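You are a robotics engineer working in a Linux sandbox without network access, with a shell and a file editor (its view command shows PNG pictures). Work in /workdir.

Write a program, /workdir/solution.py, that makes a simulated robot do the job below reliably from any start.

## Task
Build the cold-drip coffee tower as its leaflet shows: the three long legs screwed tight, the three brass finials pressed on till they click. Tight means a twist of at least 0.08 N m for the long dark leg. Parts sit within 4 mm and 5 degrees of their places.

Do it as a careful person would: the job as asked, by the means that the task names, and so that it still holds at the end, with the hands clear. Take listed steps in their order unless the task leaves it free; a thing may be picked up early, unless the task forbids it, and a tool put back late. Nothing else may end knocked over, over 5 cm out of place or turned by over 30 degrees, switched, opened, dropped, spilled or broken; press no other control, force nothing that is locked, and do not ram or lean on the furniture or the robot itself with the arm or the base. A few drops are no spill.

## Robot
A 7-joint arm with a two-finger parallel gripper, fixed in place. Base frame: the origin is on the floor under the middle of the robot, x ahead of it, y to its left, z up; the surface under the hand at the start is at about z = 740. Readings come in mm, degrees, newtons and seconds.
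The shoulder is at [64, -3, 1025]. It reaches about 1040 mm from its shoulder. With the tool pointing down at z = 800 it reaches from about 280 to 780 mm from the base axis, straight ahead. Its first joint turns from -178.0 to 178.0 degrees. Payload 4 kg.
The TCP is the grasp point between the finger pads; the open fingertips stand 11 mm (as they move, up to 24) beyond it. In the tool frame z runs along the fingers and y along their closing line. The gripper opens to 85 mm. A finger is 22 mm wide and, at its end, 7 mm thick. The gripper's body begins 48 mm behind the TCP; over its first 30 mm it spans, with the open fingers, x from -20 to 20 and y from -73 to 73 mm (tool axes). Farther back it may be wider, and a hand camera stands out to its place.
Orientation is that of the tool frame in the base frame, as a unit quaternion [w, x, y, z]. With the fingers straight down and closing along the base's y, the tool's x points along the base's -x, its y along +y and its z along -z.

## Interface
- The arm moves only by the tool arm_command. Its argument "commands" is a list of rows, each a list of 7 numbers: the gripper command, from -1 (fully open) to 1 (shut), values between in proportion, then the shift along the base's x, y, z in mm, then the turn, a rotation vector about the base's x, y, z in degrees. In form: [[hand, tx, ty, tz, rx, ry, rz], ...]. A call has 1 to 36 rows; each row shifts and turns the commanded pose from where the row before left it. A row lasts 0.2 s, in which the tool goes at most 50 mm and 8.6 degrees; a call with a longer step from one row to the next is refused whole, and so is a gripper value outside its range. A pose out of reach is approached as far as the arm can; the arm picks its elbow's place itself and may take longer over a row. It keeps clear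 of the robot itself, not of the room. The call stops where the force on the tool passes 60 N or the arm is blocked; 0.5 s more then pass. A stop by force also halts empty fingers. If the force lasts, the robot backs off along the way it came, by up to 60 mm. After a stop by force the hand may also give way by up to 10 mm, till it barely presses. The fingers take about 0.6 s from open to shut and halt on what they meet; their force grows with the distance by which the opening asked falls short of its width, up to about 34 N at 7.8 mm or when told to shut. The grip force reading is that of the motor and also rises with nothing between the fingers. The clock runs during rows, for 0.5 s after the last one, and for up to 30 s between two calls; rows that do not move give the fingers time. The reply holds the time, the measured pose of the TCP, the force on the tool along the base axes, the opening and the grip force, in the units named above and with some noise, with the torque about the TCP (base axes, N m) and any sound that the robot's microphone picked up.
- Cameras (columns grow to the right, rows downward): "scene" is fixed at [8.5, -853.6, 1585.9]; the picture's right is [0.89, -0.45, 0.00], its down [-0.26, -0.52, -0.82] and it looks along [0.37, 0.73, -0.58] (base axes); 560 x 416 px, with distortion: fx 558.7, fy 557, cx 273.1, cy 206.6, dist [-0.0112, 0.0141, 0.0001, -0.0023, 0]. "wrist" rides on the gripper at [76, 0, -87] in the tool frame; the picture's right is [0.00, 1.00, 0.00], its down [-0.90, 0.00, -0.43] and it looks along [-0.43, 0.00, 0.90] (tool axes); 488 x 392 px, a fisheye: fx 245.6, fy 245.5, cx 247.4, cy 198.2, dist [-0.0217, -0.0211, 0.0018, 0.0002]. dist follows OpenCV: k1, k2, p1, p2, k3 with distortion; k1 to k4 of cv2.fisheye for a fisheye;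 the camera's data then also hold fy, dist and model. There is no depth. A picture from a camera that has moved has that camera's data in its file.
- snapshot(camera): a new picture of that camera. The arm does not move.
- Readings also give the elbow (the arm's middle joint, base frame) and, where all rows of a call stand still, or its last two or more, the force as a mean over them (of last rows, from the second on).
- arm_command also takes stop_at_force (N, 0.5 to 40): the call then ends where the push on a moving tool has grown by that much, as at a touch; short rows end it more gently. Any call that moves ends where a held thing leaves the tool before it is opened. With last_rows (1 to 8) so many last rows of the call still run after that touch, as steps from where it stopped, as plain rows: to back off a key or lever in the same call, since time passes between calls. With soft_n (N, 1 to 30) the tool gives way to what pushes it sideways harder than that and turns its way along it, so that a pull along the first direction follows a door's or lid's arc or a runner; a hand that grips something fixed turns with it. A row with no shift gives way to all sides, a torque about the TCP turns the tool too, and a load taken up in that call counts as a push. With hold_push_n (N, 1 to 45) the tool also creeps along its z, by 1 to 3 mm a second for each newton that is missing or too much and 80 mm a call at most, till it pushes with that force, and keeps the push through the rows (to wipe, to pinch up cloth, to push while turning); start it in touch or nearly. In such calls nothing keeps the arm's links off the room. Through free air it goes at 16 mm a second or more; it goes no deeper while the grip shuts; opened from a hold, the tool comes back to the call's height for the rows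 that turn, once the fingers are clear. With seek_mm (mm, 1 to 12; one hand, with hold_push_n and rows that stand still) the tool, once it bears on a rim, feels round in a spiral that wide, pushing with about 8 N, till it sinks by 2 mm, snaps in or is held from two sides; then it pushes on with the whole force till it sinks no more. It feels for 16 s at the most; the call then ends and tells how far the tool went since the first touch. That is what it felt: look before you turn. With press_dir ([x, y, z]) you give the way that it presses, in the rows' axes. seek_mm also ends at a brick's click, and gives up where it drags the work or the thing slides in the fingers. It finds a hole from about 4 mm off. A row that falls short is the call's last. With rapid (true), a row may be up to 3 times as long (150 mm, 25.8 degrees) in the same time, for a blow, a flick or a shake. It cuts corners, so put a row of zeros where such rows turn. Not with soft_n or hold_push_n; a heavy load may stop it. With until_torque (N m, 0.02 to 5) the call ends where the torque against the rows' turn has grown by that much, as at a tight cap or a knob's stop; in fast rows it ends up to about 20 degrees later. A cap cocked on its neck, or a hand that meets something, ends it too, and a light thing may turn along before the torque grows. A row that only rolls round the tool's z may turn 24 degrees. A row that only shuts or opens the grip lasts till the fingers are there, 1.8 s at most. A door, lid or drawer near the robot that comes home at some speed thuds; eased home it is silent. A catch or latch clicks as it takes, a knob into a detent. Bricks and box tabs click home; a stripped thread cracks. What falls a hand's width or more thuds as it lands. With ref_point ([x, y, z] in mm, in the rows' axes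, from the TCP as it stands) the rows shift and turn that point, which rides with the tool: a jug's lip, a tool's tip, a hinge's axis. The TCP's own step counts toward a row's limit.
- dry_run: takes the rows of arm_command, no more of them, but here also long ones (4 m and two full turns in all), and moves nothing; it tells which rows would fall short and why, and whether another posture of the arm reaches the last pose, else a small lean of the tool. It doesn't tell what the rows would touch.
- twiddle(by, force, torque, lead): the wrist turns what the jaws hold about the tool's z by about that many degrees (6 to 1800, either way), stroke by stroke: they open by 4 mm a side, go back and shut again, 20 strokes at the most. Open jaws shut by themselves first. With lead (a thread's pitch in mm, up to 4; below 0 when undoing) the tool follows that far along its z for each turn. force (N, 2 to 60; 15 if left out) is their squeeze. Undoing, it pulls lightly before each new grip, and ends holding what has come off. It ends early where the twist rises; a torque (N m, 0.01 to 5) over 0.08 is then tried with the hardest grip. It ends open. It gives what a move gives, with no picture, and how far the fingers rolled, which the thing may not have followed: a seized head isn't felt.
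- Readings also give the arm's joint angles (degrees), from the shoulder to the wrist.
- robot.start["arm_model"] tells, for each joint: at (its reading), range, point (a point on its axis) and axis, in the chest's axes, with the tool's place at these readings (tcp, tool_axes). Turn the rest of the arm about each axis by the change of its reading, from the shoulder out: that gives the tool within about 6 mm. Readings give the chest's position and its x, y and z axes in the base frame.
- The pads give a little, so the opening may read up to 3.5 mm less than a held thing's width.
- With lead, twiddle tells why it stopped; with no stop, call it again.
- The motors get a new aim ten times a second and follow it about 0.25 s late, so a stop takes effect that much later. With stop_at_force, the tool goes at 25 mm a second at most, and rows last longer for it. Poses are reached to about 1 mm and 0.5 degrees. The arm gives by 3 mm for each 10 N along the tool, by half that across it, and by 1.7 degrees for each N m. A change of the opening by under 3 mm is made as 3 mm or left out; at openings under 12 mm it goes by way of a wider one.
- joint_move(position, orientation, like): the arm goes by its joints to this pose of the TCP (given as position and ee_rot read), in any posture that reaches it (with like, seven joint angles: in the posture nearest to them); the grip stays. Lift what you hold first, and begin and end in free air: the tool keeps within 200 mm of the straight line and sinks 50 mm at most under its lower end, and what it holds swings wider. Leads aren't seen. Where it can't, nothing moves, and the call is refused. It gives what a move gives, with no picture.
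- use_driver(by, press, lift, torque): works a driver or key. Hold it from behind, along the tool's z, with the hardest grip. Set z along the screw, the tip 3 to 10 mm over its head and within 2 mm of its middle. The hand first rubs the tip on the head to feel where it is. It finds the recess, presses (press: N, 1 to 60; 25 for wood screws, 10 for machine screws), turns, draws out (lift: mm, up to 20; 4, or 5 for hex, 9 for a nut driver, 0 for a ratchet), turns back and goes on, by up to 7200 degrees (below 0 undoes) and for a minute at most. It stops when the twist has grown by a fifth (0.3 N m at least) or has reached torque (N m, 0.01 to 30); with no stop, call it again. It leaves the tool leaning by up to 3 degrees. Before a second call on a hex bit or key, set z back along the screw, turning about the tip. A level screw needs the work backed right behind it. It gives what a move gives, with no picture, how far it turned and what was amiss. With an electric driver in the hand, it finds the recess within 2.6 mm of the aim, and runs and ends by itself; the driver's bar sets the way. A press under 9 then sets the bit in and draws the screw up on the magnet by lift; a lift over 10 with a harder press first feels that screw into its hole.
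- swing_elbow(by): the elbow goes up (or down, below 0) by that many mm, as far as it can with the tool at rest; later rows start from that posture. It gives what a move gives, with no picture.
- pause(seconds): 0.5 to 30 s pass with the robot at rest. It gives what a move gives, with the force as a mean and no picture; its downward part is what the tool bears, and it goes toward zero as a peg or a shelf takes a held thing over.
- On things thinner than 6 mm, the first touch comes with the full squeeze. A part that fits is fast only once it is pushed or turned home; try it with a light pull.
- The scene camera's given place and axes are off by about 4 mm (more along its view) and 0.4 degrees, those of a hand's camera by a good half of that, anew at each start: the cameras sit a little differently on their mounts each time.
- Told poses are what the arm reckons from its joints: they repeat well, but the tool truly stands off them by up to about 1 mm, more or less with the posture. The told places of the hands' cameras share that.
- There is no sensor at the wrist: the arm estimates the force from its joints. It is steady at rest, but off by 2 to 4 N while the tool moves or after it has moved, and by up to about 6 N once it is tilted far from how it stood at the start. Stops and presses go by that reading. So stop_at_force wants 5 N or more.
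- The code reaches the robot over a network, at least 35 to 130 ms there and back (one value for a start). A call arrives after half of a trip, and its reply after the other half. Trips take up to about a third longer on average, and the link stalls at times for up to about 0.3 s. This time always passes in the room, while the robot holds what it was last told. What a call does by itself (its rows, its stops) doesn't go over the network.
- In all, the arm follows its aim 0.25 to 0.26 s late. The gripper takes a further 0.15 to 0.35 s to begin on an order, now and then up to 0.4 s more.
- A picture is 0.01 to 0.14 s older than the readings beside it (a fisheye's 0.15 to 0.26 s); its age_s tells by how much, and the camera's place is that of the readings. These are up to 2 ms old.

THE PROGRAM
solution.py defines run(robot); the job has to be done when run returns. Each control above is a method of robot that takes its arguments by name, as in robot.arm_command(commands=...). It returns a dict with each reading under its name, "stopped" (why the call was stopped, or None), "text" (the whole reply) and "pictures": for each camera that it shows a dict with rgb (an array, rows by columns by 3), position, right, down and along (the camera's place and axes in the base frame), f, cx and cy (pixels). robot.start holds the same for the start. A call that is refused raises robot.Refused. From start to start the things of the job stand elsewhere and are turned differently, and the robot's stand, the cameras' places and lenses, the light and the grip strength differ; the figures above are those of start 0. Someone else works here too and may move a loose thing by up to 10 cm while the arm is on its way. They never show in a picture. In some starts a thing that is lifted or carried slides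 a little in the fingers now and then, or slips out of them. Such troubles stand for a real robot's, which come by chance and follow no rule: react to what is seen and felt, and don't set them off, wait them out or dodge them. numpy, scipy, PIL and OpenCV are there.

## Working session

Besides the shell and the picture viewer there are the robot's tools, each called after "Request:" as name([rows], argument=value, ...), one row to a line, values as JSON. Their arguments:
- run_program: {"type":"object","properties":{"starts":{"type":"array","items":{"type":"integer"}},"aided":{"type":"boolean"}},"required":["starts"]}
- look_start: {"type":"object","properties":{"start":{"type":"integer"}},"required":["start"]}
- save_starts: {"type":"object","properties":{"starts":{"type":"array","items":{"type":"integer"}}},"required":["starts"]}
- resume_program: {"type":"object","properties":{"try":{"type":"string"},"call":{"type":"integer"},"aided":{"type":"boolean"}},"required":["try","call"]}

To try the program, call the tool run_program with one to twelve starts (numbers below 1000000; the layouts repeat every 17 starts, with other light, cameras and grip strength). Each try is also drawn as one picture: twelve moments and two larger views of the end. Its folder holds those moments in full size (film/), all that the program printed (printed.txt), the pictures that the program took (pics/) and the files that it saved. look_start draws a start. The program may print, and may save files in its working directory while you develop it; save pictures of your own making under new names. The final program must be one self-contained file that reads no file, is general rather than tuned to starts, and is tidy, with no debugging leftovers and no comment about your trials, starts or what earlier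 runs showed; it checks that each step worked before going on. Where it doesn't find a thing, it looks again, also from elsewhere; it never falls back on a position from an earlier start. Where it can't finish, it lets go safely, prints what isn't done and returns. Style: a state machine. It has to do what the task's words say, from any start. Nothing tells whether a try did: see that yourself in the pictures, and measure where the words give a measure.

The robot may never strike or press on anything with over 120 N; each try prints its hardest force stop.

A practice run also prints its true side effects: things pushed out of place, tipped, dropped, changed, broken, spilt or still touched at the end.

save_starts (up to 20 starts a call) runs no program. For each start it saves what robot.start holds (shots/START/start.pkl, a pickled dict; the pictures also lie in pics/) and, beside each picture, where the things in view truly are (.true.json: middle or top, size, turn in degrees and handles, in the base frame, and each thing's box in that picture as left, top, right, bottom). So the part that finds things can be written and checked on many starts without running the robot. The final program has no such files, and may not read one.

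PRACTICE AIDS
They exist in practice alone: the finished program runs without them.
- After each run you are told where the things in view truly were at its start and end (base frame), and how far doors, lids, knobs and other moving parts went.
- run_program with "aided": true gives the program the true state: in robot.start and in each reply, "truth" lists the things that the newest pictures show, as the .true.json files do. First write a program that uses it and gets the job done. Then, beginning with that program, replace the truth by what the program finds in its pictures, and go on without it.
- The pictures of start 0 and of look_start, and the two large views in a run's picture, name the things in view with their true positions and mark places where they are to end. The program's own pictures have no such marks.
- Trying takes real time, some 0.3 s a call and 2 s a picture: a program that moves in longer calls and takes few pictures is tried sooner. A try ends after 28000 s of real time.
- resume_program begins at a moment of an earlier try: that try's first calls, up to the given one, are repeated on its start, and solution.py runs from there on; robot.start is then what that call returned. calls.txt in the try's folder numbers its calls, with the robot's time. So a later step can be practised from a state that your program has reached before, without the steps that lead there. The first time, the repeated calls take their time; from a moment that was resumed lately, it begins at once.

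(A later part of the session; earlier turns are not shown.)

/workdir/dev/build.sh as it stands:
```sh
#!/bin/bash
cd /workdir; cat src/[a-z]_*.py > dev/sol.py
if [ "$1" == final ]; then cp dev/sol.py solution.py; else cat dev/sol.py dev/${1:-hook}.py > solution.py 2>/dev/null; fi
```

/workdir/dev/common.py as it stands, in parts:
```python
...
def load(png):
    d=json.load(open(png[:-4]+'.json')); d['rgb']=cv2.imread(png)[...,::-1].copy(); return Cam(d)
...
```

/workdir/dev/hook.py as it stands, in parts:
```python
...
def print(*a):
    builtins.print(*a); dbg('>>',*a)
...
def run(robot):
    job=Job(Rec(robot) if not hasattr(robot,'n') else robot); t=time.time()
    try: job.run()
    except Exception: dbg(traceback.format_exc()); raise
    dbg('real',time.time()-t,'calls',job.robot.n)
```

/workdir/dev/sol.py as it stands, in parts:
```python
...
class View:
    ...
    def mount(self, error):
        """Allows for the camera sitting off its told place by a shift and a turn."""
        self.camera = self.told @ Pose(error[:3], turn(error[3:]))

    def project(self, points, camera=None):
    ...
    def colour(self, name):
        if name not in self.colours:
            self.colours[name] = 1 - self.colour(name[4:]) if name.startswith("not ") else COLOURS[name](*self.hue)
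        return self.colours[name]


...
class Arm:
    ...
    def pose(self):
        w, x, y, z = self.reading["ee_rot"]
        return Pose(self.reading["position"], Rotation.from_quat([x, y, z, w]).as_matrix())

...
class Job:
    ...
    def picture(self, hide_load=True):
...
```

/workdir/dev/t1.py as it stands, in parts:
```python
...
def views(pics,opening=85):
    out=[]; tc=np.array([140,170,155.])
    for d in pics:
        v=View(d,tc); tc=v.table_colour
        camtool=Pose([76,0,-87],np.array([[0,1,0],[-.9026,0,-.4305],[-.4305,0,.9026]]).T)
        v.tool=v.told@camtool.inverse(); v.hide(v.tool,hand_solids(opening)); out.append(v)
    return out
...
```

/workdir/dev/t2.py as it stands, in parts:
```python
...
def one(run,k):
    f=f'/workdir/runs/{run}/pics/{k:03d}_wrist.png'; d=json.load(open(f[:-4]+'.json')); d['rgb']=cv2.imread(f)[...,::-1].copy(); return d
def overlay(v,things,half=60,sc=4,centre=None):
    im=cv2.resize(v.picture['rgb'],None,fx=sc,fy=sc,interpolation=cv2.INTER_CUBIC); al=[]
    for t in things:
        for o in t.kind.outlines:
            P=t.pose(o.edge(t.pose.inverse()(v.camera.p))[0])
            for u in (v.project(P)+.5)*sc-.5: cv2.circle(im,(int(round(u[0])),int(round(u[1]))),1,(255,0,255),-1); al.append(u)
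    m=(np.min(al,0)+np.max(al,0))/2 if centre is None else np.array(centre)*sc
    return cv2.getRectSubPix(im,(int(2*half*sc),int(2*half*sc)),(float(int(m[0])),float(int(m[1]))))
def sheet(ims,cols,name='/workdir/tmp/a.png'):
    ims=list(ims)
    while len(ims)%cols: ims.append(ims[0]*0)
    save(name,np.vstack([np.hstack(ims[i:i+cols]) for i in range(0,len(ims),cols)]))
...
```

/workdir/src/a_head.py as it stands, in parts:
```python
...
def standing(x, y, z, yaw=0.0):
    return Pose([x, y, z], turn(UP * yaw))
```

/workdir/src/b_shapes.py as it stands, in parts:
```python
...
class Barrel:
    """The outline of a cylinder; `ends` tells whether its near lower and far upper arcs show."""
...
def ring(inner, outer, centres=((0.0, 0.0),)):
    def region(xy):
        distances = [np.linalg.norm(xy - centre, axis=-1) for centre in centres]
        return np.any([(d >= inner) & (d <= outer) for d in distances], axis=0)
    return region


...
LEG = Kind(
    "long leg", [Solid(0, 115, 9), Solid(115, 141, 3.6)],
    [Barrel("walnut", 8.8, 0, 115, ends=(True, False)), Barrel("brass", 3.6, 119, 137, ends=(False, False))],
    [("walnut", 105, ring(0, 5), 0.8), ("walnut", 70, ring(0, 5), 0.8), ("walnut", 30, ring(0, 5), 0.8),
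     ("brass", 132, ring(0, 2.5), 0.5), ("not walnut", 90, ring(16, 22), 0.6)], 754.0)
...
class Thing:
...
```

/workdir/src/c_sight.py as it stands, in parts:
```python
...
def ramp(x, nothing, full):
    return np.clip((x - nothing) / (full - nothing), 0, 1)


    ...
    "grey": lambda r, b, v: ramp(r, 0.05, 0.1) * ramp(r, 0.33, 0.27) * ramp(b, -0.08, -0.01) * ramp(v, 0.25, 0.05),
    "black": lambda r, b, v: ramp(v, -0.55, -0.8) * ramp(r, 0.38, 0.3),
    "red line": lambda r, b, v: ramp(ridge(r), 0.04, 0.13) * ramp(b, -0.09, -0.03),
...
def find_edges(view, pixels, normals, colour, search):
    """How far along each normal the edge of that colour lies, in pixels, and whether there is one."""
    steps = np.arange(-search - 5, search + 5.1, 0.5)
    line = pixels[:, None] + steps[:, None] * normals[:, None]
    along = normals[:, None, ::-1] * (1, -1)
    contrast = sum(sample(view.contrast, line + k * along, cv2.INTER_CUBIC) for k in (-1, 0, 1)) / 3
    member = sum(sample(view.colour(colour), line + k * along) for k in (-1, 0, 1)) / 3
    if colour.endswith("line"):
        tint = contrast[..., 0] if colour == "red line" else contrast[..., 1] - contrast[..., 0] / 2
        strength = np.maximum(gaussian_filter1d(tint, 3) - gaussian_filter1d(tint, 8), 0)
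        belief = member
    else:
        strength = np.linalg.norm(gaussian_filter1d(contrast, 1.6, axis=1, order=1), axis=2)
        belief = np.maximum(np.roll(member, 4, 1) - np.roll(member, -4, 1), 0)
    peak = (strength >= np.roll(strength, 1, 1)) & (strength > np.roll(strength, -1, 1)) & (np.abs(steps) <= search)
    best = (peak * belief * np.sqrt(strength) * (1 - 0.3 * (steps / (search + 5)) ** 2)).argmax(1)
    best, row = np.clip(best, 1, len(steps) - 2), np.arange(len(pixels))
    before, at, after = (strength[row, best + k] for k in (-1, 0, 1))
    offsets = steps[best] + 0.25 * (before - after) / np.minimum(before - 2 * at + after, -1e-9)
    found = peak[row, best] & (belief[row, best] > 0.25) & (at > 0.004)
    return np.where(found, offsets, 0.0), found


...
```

```bash
cd /workdir; cat src/e_job.py
```

```text
# ---------------------------------------------------------------- the job

@dataclass
class Grip:
    """A way to hold a thing: the point between the pads and the lowest level of the fingertips, in the thing's frame."""
    middle: tuple
    lowest: float
    width: float
    play: float = 20.0
    yaws: tuple = tuple(range(0, 360, 15))
    cost: float = 0.0

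    def tool(self, yaw, lean):
        axes, a = pointing_down(yaw, lean), np.radians(lean)
        depth = (self.middle[2] - self.lowest - 11 * abs(np.sin(a))) / np.cos(a)
        return Pose(self.middle + axes[:, 2] * (depth - fingertips(self.width)), axes)


GRIPS = {
    LEG.name: [Grip((0, 0, 98), 79, 18)],
    POST.name: [Grip((0, 0, 68), 49, 18)],
    BEAKER.name: [Grip((0, 0, 64), 52, 57.5, 18)],
    TANK.name: [Grip((0, 0, 69), 57, 60, 18)],
    CYLINDER.name: [Grip((0, 0, 47), 34, 46.5, 18)],
    RED_LID.name: [Grip((0, 0, 12), 7.5, 57.5, 18)],
    BLUE_LID.name: [Grip((0, 0, 12), 7.5, 60, 18)],
    FILTER.name: [Grip((0, 0, 63.5), 57, 13)],
    FINIAL.name: [Grip((0, 0, 9), 2.6, 19, 16)],
    VALVE.name: [Grip((0, 0, 98), 91, 18)],
    PLATE.name: [Grip((0, -48.4, 4), -4, 53, 14, (0, 180)), Grip((0, 48.4, 4), -4, 53, 14, (0, 180)),
                 Grip((-35.8, 0, 5), 0.5, 28, 12, (90, 270), 3.0)],
}
LEANS = (0, 8, -8, 15, -15, 22, -22, 30, -30)


@dataclass
class Step:
    """A part, its place in the base's frame, how deep it goes into its seat, and the step whose part seats it."""
    kind: Kind
    place: tuple
    entry: float
    host: int = None


STEPS = [
    *(Step(LEG, (*stud, 23), 12) for stud in STUDS),
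    Step(BEAKER, (0, 0, 23), 7),
    Step(RED_LID, (0, 0, 92), 6, 3),
    Step(PLATE, (0, 0, 138), 26),
    Step(CYLINDER, (0, 0, 126), 20, 5),
    Step(FILTER, (0, 0, 130), 54, 6),
    *(Step(POST, (*stud, 146), 18, k) for k, stud in enumerate(STUDS)),
    Step(PLATE, (0, 0, 232), 18),
    *(Step(FINIAL, (*stud, 240), 10, 8 + k) for k, stud in enumerate(STUDS)),
    Step(TANK, (0, 0, 228), 12, 11),
    Step(BLUE_LID, (0, 0, 302), 6, 15),
    Step(VALVE, (0, 0, 232), 85, 16),
]
THREAD = 4.0
CAMERA = np.array([76.0, 0.0, -87.0])
SWEEP = [(330, a) for a in (-65, -35, -5, 25, 55)] + [(560, a) for a in (55, 31, 7, -17, -41, -65)]


def pose_costs(poses, opening, rise, things):
    """How unfit each tool pose is, for reach (also when raised by `rise`) and for room; 100 or more is impossible."""
    places, axes = np.array([p.p for p in poses]), np.array([p.R for p in poses])
    room = np.minimum(slack(places, axes), slack(places + rise * UP, axes))
    cost = 100.0 * (room < 1) + 3 * np.maximum(1 - room / 22, 0) ** 2 + (posture(places, axes)[:, 6] / 100) ** 2
    usable = cost < 100
    if usable.any():
        points = places[usable, None] + skin_of(hand_solids(opening)) @ axes[usable].transpose(0, 2, 1)
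        cost[usable] += crowding(points, things)
    return cost


class Job:
    """The state machine: each state is a method that returns the next one."""

    def __init__(self, robot):
        self.robot, self.arm = robot, Arm(robot)
        self.table_colour, self.mount_error = np.array([140.0, 170.0, 155.0]), np.zeros(6)
        self.base, self.built, self.loose, self.fixed = None, [], [], []
        self.overview = self.bare = None
        self.part = self.hold = self.grip = self.spin = self.shelf = None
        self.troubles = 0

    def run(self):
        state = self.survey
        while state:
            try:
                state = state()
            except (Trouble, self.robot.Refused) as trouble:
                print(f"step {len(self.built) + 1}: {trouble}")
                self.troubles += 1
                state = self.recover if self.troubles < 2 else self.give_up if self.troubles < 3 else None

    # ---- what is where

    @property
    def step(self):
        return STEPS[len(self.built)]

    @property
    def tower(self):
        return [self.base, *self.built] if self.base else []

    def things(self, but=()):
        held = [self.part] if self.hold else []
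        return [t for t in self.tower + self.loose + self.fixed if t not in (*but, *held)]

    def seat_pose(self):
        """Where the part in hand is to go."""
        if self.shelf:
            return self.shelf
        pose = self.base.pose @ Pose(self.step.place)
        if self.step.host is not None:
            host = self.built[self.step.host].pose
            pose.p[:2] = host((0, 0, pose.p[2] - host.p[2]))[:2]
        return pose

    def body(self):
        points = skin_of(hand_solids(max(self.arm.opening, 8)))
        return np.vstack([points, self.hold(skin_of(self.part.kind.solids))]) if self.hold else points

    # ---- looking

    def picture(self, hide_load=True):
        self.arm.rest()
        view = View(self.robot.snapshot(camera="wrist")["pictures"]["wrist"], self.table_colour)
        self.table_colour = view.table_colour
        view.mount(self.mount_error)
        view.hide(self.arm.pose, hand_solids(self.arm.opening))
        if self.hold and hide_load:
            view.hide(self.arm.pose @ self.hold, self.part.kind.solids)
        return view

    def travel(self, goal):
        poses = route(self.arm.pose, goal, self.body(), self.things())
        if poses is None:
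            raise Trouble("there is no free way for the hand")
        self.arm.follow(poses)

    def look_at(self, point, distance, turned=0.0):
        """A picture of a point, taken from about that distance with the hand turned so far off its azimuth."""
        sight = np.array([-np.sin(np.radians(20)), 0, np.cos(np.radians(20))])
        body, things = self.body(), self.things()
        for farther, roll, lean in product((0, 50, 100, 160), (turned, turned / 2, 0), (0, 10, 20, 30, 40, -15)):
            axes = pointing_down(bearing(point - SHOULDER) + roll, lean)
            pose = Pose(point - axes @ (sight * (distance + farther) + CAMERA), axes)
            if slack(pose.p, axes) > 6 and crowding(pose(body), things) < 0.01:
                poses = route(self.arm.pose, pose, body, things)
                if poses:
                    self.arm.follow(poses)
                    return self.picture()
        raise Trouble("there is no place to look from")

    def refine(self, views, group, spread=(8, 8, 0.5, 0, 0, 0), searches=(9, 5, 3, 2), least=0.4):
        """Fits a group of things to the views and moves them if that share of their outline is met."""
        pivot = standing(*group[-1].pose.p)
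        result = match(views, group, self.things(but=group), pivot, spread, searches)
        if result.met < 12 or result.share < least:
            return None
        for thing in group:
            thing.pose = result.change @ thing.pose
        return result

    def locate_tower(self, views):
        """Fits the tower's upper parts to the views and moves the whole tower with them."""
        level = self.base.pose.p[2] + max(s.place[2] for s in STEPS[:len(self.built) + 1]) - 130
        upper = [t for t in self.tower if t.pose.p[2] + t.kind.height > level]
        result = self.refine(views, upper, (8, 8, 0.4, 0, 0, 4), least=0.3)
        if result:
            for thing in self.tower:
                if thing not in upper:
                    thing.pose = result.change @ thing.pose
        return result

    def take_stock(self, views):
        """Finds the parts that are not yet built in, and what else stands in the way."""
        wide, close = Chart(views, self.base.pose.p, 600, 4.0), Chart(views, self.base.pose.p, 520)
        self.bare = wide
        yaw = self.base.pose.yaw
        self.fixed = [Thing(kind, pose) for kind, yaws in ((RACK, None), (STAND, None), (LEAFLET, yaw + np.arange(-30, 31, 3)))
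                      for likeness, pose in wide.find(kind, yaws=yaws) if likeness > 0.4]
        self.loose = []
        to_do = [step.kind for step in STEPS[len(self.built):]]
        for kind in {k.name: k for k in to_do}.values():
            chart = wide if kind is PLATE else close
            free = BASE_SLAB.beside(self.base.pose.inverse()(np.insert(chart.xy, 2, TABLE, axis=-1))) > 0
            found = chart.find(kind, sum(k is kind for k in to_do), allowed=free)
            self.loose += [Thing(kind, pose) for likeness, pose in found if likeness > 0.4]

    # ---- planning

    def plan(self, part, seat, entry):
        """The best grip, tool pose and spin for taking a part to a seat, with its cost."""
        at_pick = self.things(but=[part])
        host = [] if self.shelf or self.step.host is None else [self.built[self.step.host]]
        at_seat = self.things(but=[part, *(t for t in host if t.kind in (BEAKER, TANK))])
        options = []
        for grip, lean in product(GRIPS[part.kind.name], LEANS):
            if options and min(o[0] for o in options) < abs(lean) / 8:
                continue
            tools = [grip.tool(yaw, lean) for yaw in grip.yaws]
            rise = part.kind.height - grip.lowest + 20
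            picks = pose_costs([part.pose @ t for t in tools], grip.width + grip.play, rise, at_pick)
            seats = pose_costs([seat @ t for t in tools], grip.width + 10, entry + 25, at_seat)
            for k, tool in enumerate(tools):
                j = k if part.kind.turns else int(seats.argmin())
                cost = picks[k] + seats[j] + grip.cost + abs(lean) / 8 + self.clutter(part.pose @ tool, grip)
                options.append((cost, grip, tool, grip.yaws[j] - grip.yaws[k]))
        for cost, grip, tool, spin in sorted((o for o in options if o[0] < 100), key=lambda o: o[0])[:12]:
            body = np.vstack([skin_of(hand_solids(grip.width)), tool.inverse()(skin_of(part.kind.solids))])
            above = (seat @ standing(0, 0, entry + 25, spin) @ tool)
            if route(part.pose @ tool, above, body, at_pick):
                return cost, grip, tool, spin
        return None

    def clutter(self, tool, grip):
        """A cost for the outer fingertip at a plate coming down where the table was not seen to be bare."""
        if len(grip.yaws) > 2:
            return 0.0
        outward = unit(self.part.pose.R @ (np.array(grip.middle) * (1, 1, 0)))
        spot = tool((0, 0, fingertips(grip.width))) + outward * (grip.width / 2 + grip.play / 2 + 6)
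        near = np.linalg.norm(self.bare.xy - spot[:2], axis=-1) < 8
        return 6.0 * (self.bare.layer("table", TABLE + 4)[0][near].mean() < 0.25)

    def free_spot(self, part):
        """A bare place on the table, well within reach."""
        xy = self.bare.xy
        radius = part.kind.reach + 30
        bare = cv2.blur(self.bare.layer("table", TABLE)[0], (int(radius / 2),) * 2) > 0.9
        points = np.insert(xy, 2, TABLE, axis=-1)
        room = np.min([solid.beside(pose.inverse()(points)) for thing in self.things(but=[part])
                       for pose, solid in thing.obstacles()], axis=0) - part.kind.reach
        distance = np.linalg.norm(xy - SHOULDER[:2], axis=-1)
        cost = (np.linalg.norm(xy - part.pose.p[:2], axis=-1) / 10 + np.maximum(70 - room, 0)
                + np.maximum(np.abs(distance - 470) - 140, 0) + 1000 * ~bare + 1000 * (room < 20))
        if cost.min() >= 1000:
            raise Trouble("there is no bare place on the table")
        return standing(*xy[np.unravel_index(cost.argmin(), cost.shape)], TABLE)

    # ---- states

    def survey(self):
        """Sweeps the camera over the table and finds the base."""
        self.arm.follow([self.arm.pose.at_height(max(self.arm.pose.p[2], 1150))])
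        poses = [Pose(SHOULDER + heading(a) * r, pointing_down(a, 10)).at_height(1130) for r, a in SWEEP]
        self.arm.unfold(poses[0].at_height(1150))
        self.overview = []
        for pose in poses:
            self.arm.follow([pose], 45)
            self.overview.append(self.picture())
        likeness, pose = Chart(self.overview, (520, 0), 680, 4.0).find(BASE)[0]
        if likeness < 0.4:
            raise Trouble("the base is not to be seen")
        self.base = Thing(BASE, pose)
        self.take_stock(self.overview)
        return self.calibrate

    def calibrate(self):
        """Looks at the base from several sides, to learn how the camera sits on the hand."""
        self.arm.raise_elbow()
        middle = self.base.pose((5, 0, 25))
        views = [self.look_at(middle, distance, turned)
                 for distance, turned in ((300, -110), (210, -70), (190, -20), (290, 20), (210, 65), (250, 110))]
        result = match(views, [self.base], self.things(but=[self.base]), self.base.pose, (10, 10, 0.2, 0, 0, 5),
                       (14, 9, 5, 3, 2, 2), (3, 3, 3, 0.5, 0.5, 0.5))
        if result.share < 0.4:
            raise Trouble("the base does not look as it should")
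        self.base.pose = result.change @ self.base.pose
        self.mount_error = result.mount
        self.overview += views
        for view in self.overview:
            view.mount(self.mount_error)
        self.take_stock(self.overview)
        return self.choose

    def choose(self):
        """Picks out the next part and has a look at it and at its neighbours."""
        if len(self.built) == len(STEPS):
            return self.finish
        self.shelf = None
        self.arm.raise_elbow()
        candidates = [t for t in self.loose if t.kind is self.step.kind]
        if not candidates:
            raise Trouble(f"no {self.step.kind.name} is to be seen")
        self.part = min(candidates, key=lambda t: np.linalg.norm((t.pose.p - SHOULDER)[:2]))
        self.arm.grip(WIDE_OPEN)
        view = self.look_at(self.part.pose((0, 0, self.part.kind.height / 2)), 230 + self.part.kind.height / 2)
        if not self.refine([view], [self.part], (8, 8, 0.3, 0, 0, 4 * bool(self.part.kind.turns))):
            raise Trouble(f"the {self.part.kind.name} is not where it was")
        return self.grasp

    def grasp(self):
        """Hovers over the part, looks closely, goes down and grips it."""
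        part = self.part
        choice = self.plan(part, self.seat_pose(), self.step.entry)
        if choice is None:
            self.shelf = self.free_spot(part)
            choice = self.plan(part, self.shelf, 0)
        if choice is None:
            raise Trouble(f"the hand cannot get at the {part.kind.name}")
        _, self.grip, tool, self.spin = choice
        rise = (part.kind.height - self.grip.lowest + 15) * UP
        self.arm.grip(self.grip.width + self.grip.play)
        self.travel((part.pose @ tool).moved(rise))
        if not self.refine([self.picture()], [part], (4, 4, 0.3, 0, 0, 2 * bool(part.kind.turns)), (7, 4, 2, 2)):
            raise Trouble(f"the {part.kind.name} is not where it was")
        target = part.pose @ tool
        self.arm.settle(target.moved(rise))
        if self.arm.feel(target.p - self.arm.pose.p, 9.0, 4.0):
            raise Trouble(f"the fingers met something on their way to the {part.kind.name}")
        self.arm.settle(target, (0, 0, fingertips(self.grip.width)))
        self.arm.grip(0)
        self.arm.rest(1)
        if abs(self.arm.opening - self.grip.width + 0.5) > 3:
            raise Trouble(f"the fingers did not close on the {part.kind.name}")
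        self.hold = self.arm.pose.inverse() @ part.pose
        off_centre = (self.hold(self.grip.middle))[1]
        self.hold = self.hold.moved((0, -off_centre, 0))
        self.inspect_hold()
        return self.carry

    def inspect_hold(self):
        """Takes a picture, makes sure that the part is in the fingers and follows it where it has slid."""
        view = self.picture(hide_load=False)
        if abs(self.arm.opening - self.grip.width + 0.5) > 4:
            self.part.pose, self.hold = self.arm.pose @ self.hold, None
            raise Trouble(f"the {self.part.kind.name} has slipped out of the fingers")
        tool = self.arm.pose
        held = Thing(self.part.kind, tool @ self.hold)
        self.slide = match([view], [held], [], Pose(held.pose(self.grip.middle), tool.R), (3, 0.3, 3, 0.5, 3, 0.5),
                           (12, 7, 4, 2, 2))
        view.hide(held.pose, held.kind.solids)
        return view

    def tool_at_seat(self, above=0.0):
        return (self.seat_pose() @ standing(0, 0, 0, self.spin) @ self.hold.inverse()).moved(above * UP)

    def carry(self):
        """Lifts the part, takes it over its seat and measures both."""
        self.arm.follow([self.arm.pose.moved(20 * UP)], 4.0)
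        self.inspect_hold()
        entry = 0 if self.shelf else self.step.entry
        if self.part.kind is PLATE:
            self.locate_tower([self.look_beside_plate()])
        self.travel(self.tool_at_seat(entry + 25))
        view = self.inspect_hold()
        if not self.shelf and self.part.kind is not PLATE and not self.locate_tower([view]):
            raise Trouble("the tower is not where it was")
        return self.seat

    def look_beside_plate(self):
        above = self.tool_at_seat(self.step.entry + 70)
        self.travel(above.moved(-165 * unit(self.base.pose.R @ (np.array(self.grip.middle) * (1, 1, 0)))))
        return self.inspect_hold()

    def height_over_seat(self):
        return (self.arm.pose @ self.hold).p[2] - self.seat_pose().p[2]

    def seat(self):
        """Lowers the part into its seat, feeling for it."""
        entry = 0 if self.shelf else self.step.entry
        rest = THREAD if self.part.kind is LEG and not self.shelf else 0.0
        self.arm.settle(self.tool_at_seat(entry + 3), self.hold.p)
        self.arm.feel(-(self.height_over_seat() - rest + 5) * UP)
        if self.height_over_seat() > rest + 2:
            self.arm.press(10)
        if self.height_over_seat() > rest + 2.5:
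            self.arm.press(10, seek_mm=4)
        gap = self.height_over_seat() - rest
        if gap > 3:
            print("NOT HOME", gap)
        self.arm.send([(0, 0, 0.3 * max(self.arm.force[2] - 2, 0), 0, 0, 0)])
        self.part.pose = self.arm.pose @ self.hold
        self.arm.grip(self.grip.width + 10)
        self.hold = None
        if self.shelf:
            return self.choose
        return self.screw if self.part.kind is LEG else self.snap_on if self.part.kind is FINIAL else self.check

    def screw(self):
        """Turns the leg down its stud, stroke by stroke, till it slips in the hardest grip."""
        azimuth = bearing(self.part.pose.p - SHOULDER)
        where = Pose(self.seat_pose().p + 2 * UP)
        start = where @ self.grip.tool(azimuth + 55, 0)
        self.arm.follow([start])
        twists = []
        for stroke in range(16):
            self.arm.settle(start)
            self.arm.grip(0)
            self.arm.send([(0, 0, -0.08, 0, 0, -22)] * 5 + [np.zeros(6)] * 2)
            twists.append(self.arm.reading["ft_torque"][2])
            self.arm.grip(self.grip.width + 10)
            if stroke < 15:
                self.arm.send([(0, 0, 0.08, 0, 0, 22)] * 5)
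        print("twists", twists)
        self.part.pose = self.seat_pose()
        return self.check

    def snap_on(self):
        """Presses the finial home with the shut fingertips."""
        top = self.part.pose((0, 0, FINIAL.height))
        self.arm.follow([self.arm.pose.moved(30 * UP)])
        self.arm.grip(0)
        above = Pose(top + (fingertips(0) + 5) * UP, pointing_down(self.arm.pose.yaw))
        self.arm.follow([above.moved(10 * UP)])
        self.arm.settle(above, (0, 0, fingertips(0)))
        self.arm.heard = ""
        self.arm.feel(-12 * UP)
        while not self.arm.heard and self.arm.force[2] < 52 and self.arm.pose.p[2] > above.p[2] - 30:
            self.arm.send([(0, 0, -2, 0, 0, 0), np.zeros(6)])
        print("snap", self.arm.heard, self.arm.force)
        self.arm.send([(0, 0, 10, 0, 0, 0)] * 4)
        return self.check

    def check(self):
        """Looks whether the part sits where it should."""
        part, seat = self.part, self.seat_pose()
        self.loose.remove(part)
        self.fixed.append(part)
        self.arm.follow([self.arm.pose.moved((part.kind.height - self.grip.lowest + 15) * UP)])
        self.arm.grip(WIDE_OPEN)
        top = part.pose((0, 0, part.kind.height * 0.8))
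        views = [self.look_at(top, 190, turned) for turned in (-45, 45)]
        self.locate_tower(views)
        seat = self.seat_pose()
        self.fixed.remove(part)
        self.refine(views, [part], (3, 3, 2, 3, 3, 2 * bool(part.kind.turns)))
        print("placed", part.kind.name, (seat.inverse() @ part.pose).p.round(1), round(part.pose.tilt, 1))
        part.pose = standing(*part.pose.p[:2], seat.p[2], seat.yaw)
        self.built.append(part)
        return self.choose

    def recover(self):
        return self.give_up

    def give_up(self):
        print("not done:", ", ".join(step.kind.name for step in STEPS[len(self.built):]))
        return None

    def finish(self):
        self.travel(Pose(SHOULDER + heading(-30) * 330, pointing_down(-30)).at_height(1130))
        print("the tower is built")
        return None


def run(robot):
    Job(robot).run()
```

```bash
cd /workdir; sed -i "s/job=Job(Rec(robot) if not hasattr(robot,'n') else robot)/job=Job(robot if type(robot).__name__=='Replay' else Rec(robot))/" dev/hook.py; ls runs/013_start0/pics | tail -8; cat dev/t2.py dev/data.py; python -c "
import json;d=json.load(open('shots/0/pics/000_scene.true.json'));print(type(d));
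for t in (d if isinstance(d,list) else d['things']): print(t)" | cut -c1-200
```

```text
060_wrist.json
060_wrist.png
063_wrist.json
063_wrist.png
067_wrist.json
067_wrist.png
074_wrist.json
074_wrist.png
import glob,json
from t1 import *
from data import pics
def one(run,k):
    f=f'/workdir/runs/{run}/pics/{k:03d}_wrist.png'; d=json.load(open(f[:-4]+'.json')); d['rgb']=cv2.imread(f)[...,::-1].copy(); return d
def overlay(v,things,half=60,sc=4,centre=None):
    im=cv2.resize(v.picture['rgb'],None,fx=sc,fy=sc,interpolation=cv2.INTER_CUBIC); al=[]
    for t in things:
        for o in t.kind.outlines:
            P=t.pose(o.edge(t.pose.inverse()(v.camera.p))[0])
            for u in (v.project(P)+.5)*sc-.5: cv2.circle(im,(int(round(u[0])),int(round(u[1]))),1,(255,0,255),-1); al.append(u)
    m=(np.min(al,0)+np.max(al,0))/2 if centre is None else np.array(centre)*sc
    return cv2.getRectSubPix(im,(int(2*half*sc),int(2*half*sc)),(float(int(m[0])),float(int(m[1]))))
def sheet(ims,cols,name='/workdir/tmp/a.png'):
    ims=list(ims)
    while len(ims)%cols: ims.append(ims[0]*0)
    save(name,np.vstack([np.hstack(ims[i:i+cols]) for i in range(0,len(ims),cols)]))
if __name__=='__main__':
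    V=views([one('003_start0',k) for k in (29,33,36,40,44,47,51,54,58,62)])
    b=Thing(BASE,standing(478,150,740,3)); t0=time.time()
    m=match(V,[b],[],b.pose,(10,10,0.5,0,0,5),(12,8,5,3,2,2),(3,3,3,.5,.5,.5)); b.pose=m.change@b.pose
    print(b.pose.p,b.pose.yaw,m.mount.round(2),m.shown,m.met,time.time()-t0)
    for v in V: v.mount(m.mount)
    for v in V:
        q=match([v],[b],[],b.pose,(10,10,0.5,0,0,5)); p=q.change@b.pose; print((p.p-b.pose.p).round(2),round(p.yaw,2),q.shown,q.met)
    sheet([overlay(v,[b],90,3) for v in V[:6]],3)
import sys,glob,json; sys.path.insert(0,'/workdir/dev')
from common import *
SH={'walnut plate':'plate','long dark leg':'leg','short black post':'post','brass finial':'finial','red banded beaker':'beaker','blue banded tank':'tank','green flanged cylinder':'cylinder','stalked filter disc':'filter','valve pin':'valve','red funnel lid':'red lid','blue tank lid':'blue lid'}
def truth(k):
    out={}
    for c in ('scene','wrist'):
        for x in json.load(open(f'/workdir/shots/{k%17}/pics/000_{c}.true.json'))['things']:
            if x['name'] not in SH: continue
            L=out.setdefault(SH[x['name']],[]); p=(*x['centre'][:2],x['yaw'])
            if p not in L: L.append(p)
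    return out
def pics(run):
    out=[]
    for f in sorted(glob.glob(f'/workdir/runs/{run}/pics/*_wrist.png'))[1:]:
        d=json.load(open(f[:-4]+'.json')); d['rgb']=cv2.imread(f)[...,::-1].copy(); out.append(d)
    return out
def survey(k): return pics(f'{11 if k<9 else 12:03d}_start{k}')
<class 'dict'>
{'name': 'walnut plate', 'centre': [385.0, 465.0, 762.0], 'size': [150.0, 123.0, 8.0], 'yaw': -88.0, 'tilt': 0, 'foot_top_z': [758.0, 766.0], 'box': [152, 157, 213, 194]}
{'name': 'walnut plate', 'centre': [555.0, 470.0, 762.0], 'size': [150.0, 123.0, 8.0], 'yaw': -88.0, 'tilt': 0, 'foot_top_z': [758.0, 766.0], 'box': [207, 144, 267, 178]}
{'name': 'short black post', 'centre': [587.0, 8.0, 806.0], 'size': [18.0, 18.0, 104.0], 'yaw': -94.0, 'tilt': 0, 'foot_top_z': [754.0, 858.0], 'box': [324, 212, 334, 250]}
{'name': 'short black post', 'centre': [583.0, -47.0, 806.0], 'size': [18.0, 18.0, 104.0], 'yaw': -94.0, 'tilt': 0, 'foot_top_z': [754.0, 858.0], 'box': [334, 225, 345, 264]}
{'name': 'short black post', 'centre': [580.0, -102.0, 806.0], 'size': [18.0, 18.0, 104.0], 'yaw': -94.0, 'tilt': 0, 'foot_top_z': [754.0, 858.0], 'box': [346, 239, 358, 279]}
{'name': 'red banded beaker', 'centre': [362.0, 195.0, 777.0], 'size': [58.0, 58.0, 75.0], 'yaw': 97.0, 'tilt': 0, 'foot_top_z': [740.0, 815.0], 'box': [195, 203, 221, 242]}
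{'name': 'red funnel lid', 'centre': [372.0, -186.0, 747.0], 'size': [58.0, 58.0, 15.0], 'yaw': 72.0, 'tilt': 0, 'foot_top_z': [740.0, 755.0], 'box': [270, 322, 300, 348]}
{'name': 'green flanged cylinder', 'centre': [458.0, 305.0, 769.0], 'size': [58.0, 58.0, 58.0], 'yaw': 111.0, 'tilt': 0, 'foot_top_z': [740.0, 798.0], 'box': [217, 180, 239, 207]}
{'name': 'stalked filter disc', 'centre': [634.0, 105.0, 775.0], 'size': [38.0, 38.0, 70.0], 'yaw': -26.0, 'tilt': 0, 'foot_top_z': [740.0, 810.0], 'box': [315, 202, 327, 230]}
{'name': 'blue banded tank', 'centre': [560.0, 342.0, 780.0], 'size': [60.0, 60.0, 80.0], 'yaw': -13.0, 'tilt': 0, 'foot_top_z': [740.0, 820.0], 'box': [245, 157, 267, 192]}
{'name': 'blue tank lid', 'centre': [440.0, -94.0, 747.0], 'size': [60.0, 60.0, 15.0], 'yaw': -66.0, 'tilt': 0, 'foot_top_z': [740.0, 755.0], 'box': [279, 284, 307, 307]}
{'name': 'valve pin', 'centre': [337.0, -9.0, 804.0], 'size': [18.0, 18.0, 105.0], 'yaw': -118.0, 'tilt': 1, 'foot_top_z': [752.0, 857.0], 'box': [226, 245, 235, 266]}
{'name': 'long dark leg', 'centre': [657.0, 4.0, 824.0], 'size': [18.0, 18.0, 141.0], 'yaw': -94.0, 'tilt': 0, 'foot_top_z': [754.0, 895.0], 'box': [349, 191, 362, 242]}
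{'name': 'brass finial', 'centre': [291.0, -90.0, 750.0], 'size': [19.0, 19.0, 20.0], 'yaw': 9.0, 'tilt': 0, 'foot_top_z': [740.0, 760.0], 'box': [222, 312, 232, 324]}
{'name': 'long dark leg', 'centre': [653.0, -51.0, 824.0], 'size': [18.0, 18.0, 141.0], 'yaw': -94.0, 'tilt': 0, 'foot_top_z': [754.0, 895.0], 'box': [361, 203, 374, 256]}
{'name': 'brass finial', 'centre': [286.0, 94.0, 750.0], 'size': [19.0, 19.0, 20.0], 'yaw': -138.0, 'tilt': 0, 'foot_top_z': [740.0, 760.0], 'box': [189, 260, 198, 271]}
```

```bash
cd /workdir/dev; cat t1.py | head -40; cat > t5.py <<'E'
from t2 import *
V=views([one('013_start0',74)])
v=V[0]; v.mount(np.array([ 0.07,1.82,2.57,-0.26,0.32,-0.2 ]))
t=Thing(LEG,standing(653,-51,754))
im=cv2.resize(v.picture['rgb'],None,fx=1.5,fy=1.5)
sheet([np.pad(im,((0,52),(0,0),(0,0)))[:640,:640],overlay(v,[t],64,5)],2)
E
python t5.py
```

```text
import sys,time
from data import truth,survey,save
from sol import *
def views(pics,opening=85):
    out=[]; tc=np.array([140,170,155.])
    for d in pics:
        v=View(d,tc); tc=v.table_colour
        camtool=Pose([76,0,-87],np.array([[0,1,0],[-.9026,0,-.4305],[-.4305,0,.9026]]).T)
        v.tool=v.told@camtool.inverse(); v.hide(v.tool,hand_solids(opening)); out.append(v)
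    return out
K={'red lid':RED_LID,'blue lid':BLUE_LID,'beaker':BEAKER,'tank':TANK,'cylinder':CYLINDER,'filter':FILTER,'finial':FINIAL,'valve':VALVE,'leg':LEG,'post':POST,'plate':PLATE}
if __name__=='__main__':
  for k in map(int,sys.argv[1:]):
    t0=time.time(); V=views(survey(k)); T=truth(k)
    if k==3: save('/workdir/tmp/a.png',(V[7].picture['rgb']*(0.5+0.5*V[7].open[...,None])+60*(1-V[7].open[...,None])).astype(np.uint8))
    ch=Chart(V,(520,0),680,4.0); b=ch.find(BASE,2); B=b[0][1]
    s=f'{k} base {B.p[:2].round()} {B.yaw:.0f} {b[0][0]:.2f}/{b[1][0]:.2f}'
    for kind in (RACK,STAND):
        f=ch.find(kind,2); s+=f' {kind.name} {B.inverse()(f[0][1].p)[:2].round()} {wrap(f[0][1].yaw-B.yaw):.0f} {f[0][0]:.2f}/{f[1][0]:.2f}'
    print(s); s='   '
    fine=Chart(V,B.p,560,2.0)
    for n,kind in K.items():
        c=3 if n in('finial','leg','post') else 2 if n=='plate' else 1
        f=(ch if n=='plate' else fine).find(kind,c+1)
        e=max(min(np.linalg.norm(p.p[:2]-t[:2]) for _,p in f[:c]) for t in T[n])
        s+=f' {n[:4]} {f[c-1][0]:.2f}/{f[c][0]:.2f} e{e:.0f}'
    print(s,f'{time.time()-t0:.0f}s',flush=True)
```

View /workdir/tmp/a.png

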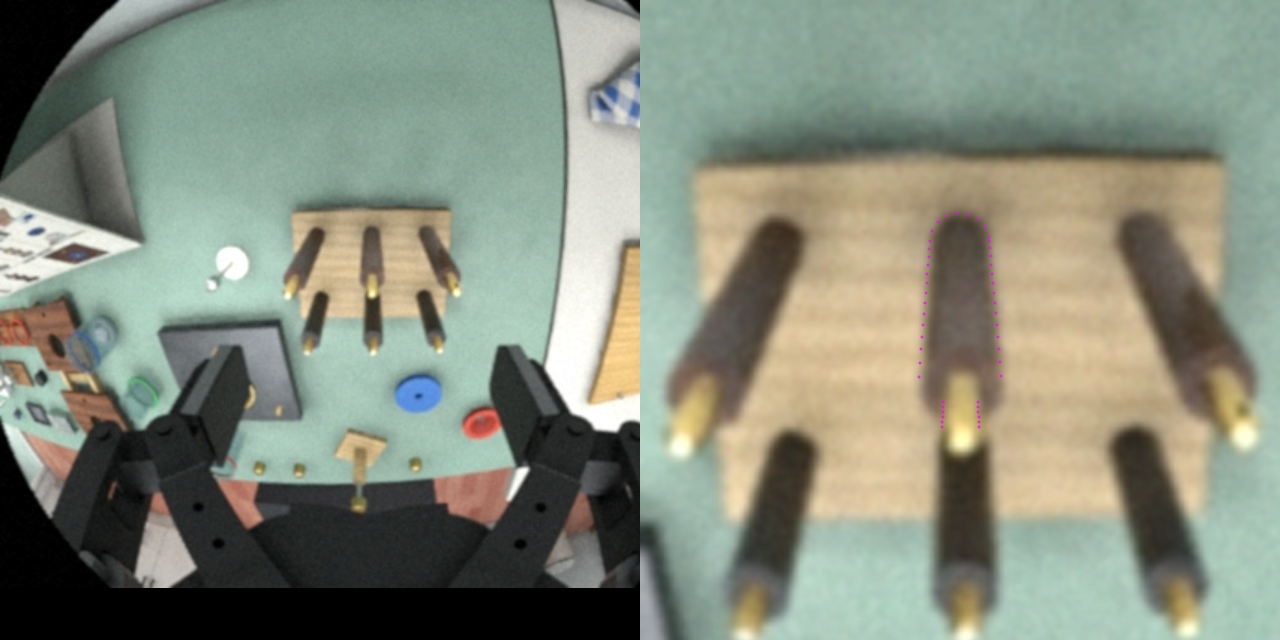

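```bash
cd /workdir/dev; cat >> t5.py <<'E'
np.set_printoptions(precision=2,suppress=True,linewidth=200)
for z in (20,60,100):
    u=v.project(t.pose((0,0,z))).round().astype(int)
    for h,n in zip(v.hue,'rbv'): print(z,n,h[u[1],u[0]-12:u[0]+13:2])
    print(v.colour('walnut')[u[1],u[0]-12:u[0]+13:2])
print(v.table_colour)
E
python t5.py
```

```text
20 r [0.28 0.28 0.28 0.27 0.29 0.29 0.3  0.28 0.27 0.28 0.28 0.29 0.29]
20 b [-0.13 -0.12 -0.1  -0.12 -0.14 -0.1  -0.09 -0.06 -0.06 -0.1  -0.1  -0.11 -0.12]
20 v [ 0.14  0.13  0.09 -0.16 -0.64 -0.68 -0.66 -0.64 -0.62 -0.29  0.06  0.13  0.13]
[0.   0.   0.   0.   0.   0.07 0.18 0.   0.   0.   0.   0.   0.  ]
60 r [0.3  0.31 0.3  0.3  0.3  0.28 0.3  0.29 0.28 0.3  0.28 0.28 0.29]
60 b [-0.12 -0.12 -0.11 -0.11 -0.07 -0.02 -0.02  0.   -0.02 -0.07 -0.1  -0.12 -0.12]
60 v [ 0.19  0.2   0.15 -0.23 -0.52 -0.47 -0.47 -0.43 -0.44 -0.36 -0.02  0.17  0.16]
[0.   0.   0.   0.13 0.16 0.   0.1  0.06 0.   0.16 0.   0.   0.  ]
100 r [0.29 0.3  0.3  0.32 0.36 0.36 0.37 0.39 0.38 0.38 0.35 0.3  0.3 ]
100 b [-0.16 -0.15 -0.13 -0.09 -0.03 -0.08 -0.14 -0.12 -0.07 -0.06 -0.1  -0.14 -0.15]
100 v [ 0.22  0.22  0.08 -0.3  -0.44 -0.43 -0.4  -0.44 -0.45 -0.38 -0.16  0.09  0.14]
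[0.   0.   0.   0.44 0.95 1.   1.   1.   1.   1.   0.8  0.   0.  ]
[138.44 166.99 153.59]
```

```bash
cd /workdir; python - <<'E'
import re
s=open('src/c_sight.py').read()
s=s.replace('''    "black":''','''    "dark": lambda r, b, v: ramp(v, -0.05, -0.3) * ramp(r, 0.12, 0.22),
    "black":''')
s=s.replace("best = (peak * belief * np.sqrt","best = (peak * (belief + 0.15) * np.sqrt")
s=s.replace("found = peak[row, best] & (belief[row, best] > 0.25) & (at > 0.004)","found = peak[row, best] & (at > np.where(belief[row, best] > 0.25, 0.004, 0.015))")
open('src/c_sight.py','w').write(s)
s=open('src/b_shapes.py').read()
s=s.replace('Barrel("walnut", 8.8','Barrel("dark", 8.8')
s=s.replace('''[("walnut", 105, ring(0, 5), 0.8), ("walnut", 70, ring(0, 5), 0.8), ("walnut", 30, ring(0, 5), 0.8),''','''[("walnut", 108, ring(0, 5), 0.7), ("dark", 70, ring(0, 5), 0.8), ("dark", 30, ring(0, 5), 0.8),''')
open('src/b_shapes.py','w').write(s)
E
dev/build.sh; cd dev; timeout 500 python t1.py 0 3 8 11
```

```text
0 base [478. 150.] 0 1.04/0.01 rack [ 144. -196.] 174 0.88/0.22 stand [-136. -156.] 60 1.09/0.52
    red  1.48/0.41 e5 blue 1.48/0.31 e5 beak 0.70/0.37 e5 tank 0.74/0.24 e3 cyli 1.18/0.38 e5 filt 1.16/0.59 e4 fini 1.17/0.83 e6 valv 1.10/0.89 e4 leg 1.38/0.95 e2 post 1.38/0.05 e4 plat 0.90/0.31 e10 11s
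3 base [578. 298.] 0 1.06/0.04 rack [  56. -212.] 6 0.89/0.18 stand [-164. -228.] 84 1.10/0.51
    red  1.43/0.43 e3 blue 1.42/0.30 e1 beak 0.77/0.48 e2 tank 0.50/0.23 e4 cyli 1.19/0.37 e4 filt 1.16/0.59 e2 fini 1.15/0.84 e4 valv 1.00/0.82 e9 leg 1.44/0.68 e2 post 1.51/0.13 e4 plat 0.91/0.33 e10 11s
8 base [ 578. -162.] -42 1.07/0.05 rack [  55. -198.] -180 0.96/0.20 stand [-162. -221.] 66 1.12/0.55
    red  1.43/0.40 e2 blue 1.24/0.26 e6 beak 0.78/0.37 e3 tank 0.82/0.41 e1 cyli 1.18/0.37 e2 filt 1.13/0.61 e2 fini 1.13/0.75 e3 valv 1.11/0.93 e4 leg 1.45/0.56 e1 post 1.59/0.08 e3 plat 0.99/0.29 e16 11s
11 base [ 578. -158.] -42 1.04/0.06 rack [  58. -190.] -180 0.94/0.20 stand [-109. -184.] 102 1.08/0.56
    red  1.40/0.39 e4 blue 1.50/0.31 e6 beak 1.01/0.36 e5 tank 0.66/0.42 e4 cyli 1.14/0.40 e4 filt 1.15/0.89 e4 fini 1.17/0.74 e5 valv 0.96/0.92 e10 leg 1.42/0.60 e6 post 1.56/0.18 e4 plat 0.96/0.29 e18 10s
```

Request:
run_program(starts=[0], aided=true)

```text
start 0: the program ran to its end; ended at 828 s after 568 calls; force stops 0; side effects: none; picture: runs/014_start0/film.png
truly, at the start (base frame, mm): walnut plate middle [385.0, 465.0, 762.0], turned -88.0 degrees; walnut plate middle [555.0, 470.0, 762.0], turned -88.0 degrees; short black post middle [587.0, 8.0, 806.0], turned -94.0 degrees; short black post middle [583.0, -47.0, 806.0], turned -94.0 degrees; short black post middle [580.0, -102.0, 806.0], turned -94.0 degrees; red banded beaker middle [362.0, 195.0, 777.0], turned 97.0 degrees; red funnel lid middle [372.0, -186.0, 747.0], turned 72.0 degrees; green flanged cylinder middle [458.0, 305.0, 769.0], turned 111.0 degrees; stalked filter disc middle [634.0, 105.0, 775.0], turned -26.0 degrees; blue banded tank middle [560.0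, 342.0, 780.0], turned -13.0 degrees; blue tank lid middle [440.0, -94.0, 747.0], turned -66.0 degrees; valve pin middle [337.0, -9.0, 804.0], turned -118.0 degrees; long dark leg middle [657.0, 4.0, 824.0], turned -94.0 degrees; brass finial middle [291.0, -90.0, 750.0], turned 9.0 degrees; long dark leg middle [653.0, -51.0, 824.0], turned -94.0 degrees; brass finial middle [286.0, 94.0, 750.0], turned -138.0 degrees
truly, at the end (base frame, mm): walnut plate middle [385.0, 465.0, 762.0], turned -88.0 degrees; walnut plate middle [555.0, 470.0, 762.0], turned -88.0 degrees; short black post middle [587.0, 8.0, 806.0], turned -94.0 degrees; short black post middle [583.0, -47.0, 806.0], turned -94.0 degrees; short black post middle [580.0, -102.0, 806.0], turned -94.0 degrees; red banded beaker middle [362.0, 195.0, 777.0], turned 97.0 degrees; red funnel lid middle [372.0, -186.0, 747.0], turned 72.0 degrees; green flanged cylinder middle [458.0, 305.0, 769.0], turned 111.0 degrees; stalked filter disc middle [634.0, 105.0, 775.0], turned -26.0 degrees; blue banded tank middle [560.0, 342.0, 780.0], turned -13.0 degrees; blue tank lid middle [440.0, -94.0, 747.0], turned -66.0 degrees; valve pin middle [337.0, -9.0, 804.0], turned -118.0 degrees; long dark leg middle [442.0, 86.0, 834.0], turned -85.0 degrees; brass finial middle [291.0, -90.0, 750.0], turned 9.0 degrees; long dark leg middle [541.0, 136.0, 834.0], turned -24.0 degrees; brass finial middle [286.0, 94.0, 750.0], turned -138.0 degrees
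twists [0.02, 0.07, 0.15, 0.03, 0.12, -0.04, 0.04, 0.08, 0.04, 0.13, 0.08, 0.06, 0.09, 0.17, 0.17, 0.05]
placed long leg [0.  0.4 0.4] 0.2
twists [0.01, 0.01, -0.08, 0.07, 0.06, 0.02, 0.08, 0.0, 0.02, 0.02, 0.1, -0.04, 0.16, 0.17, 0.2, 0.25]
placed long leg [ 0.2 -0.  -0.3] 0.2
twists [0.03, 0.1, 0.14, -0.09, 0.06, 0.07, 0.04, 0.06, -0.01, 0.02, 0.04, 0.05, 0.16, 0.15, 0.18, 0.14]
placed long leg [-14.4  -0.5  -0.4] 0.0
step 4: the red banded beaker is not where it was
not done: red banded beaker, red funnel lid, walnut plate, green flanged cylinder, filter disc, short post, short post, short post, walnut plate, brass finial, brass finial, brass finial, blue banded tank, blue lid, valve pin
```

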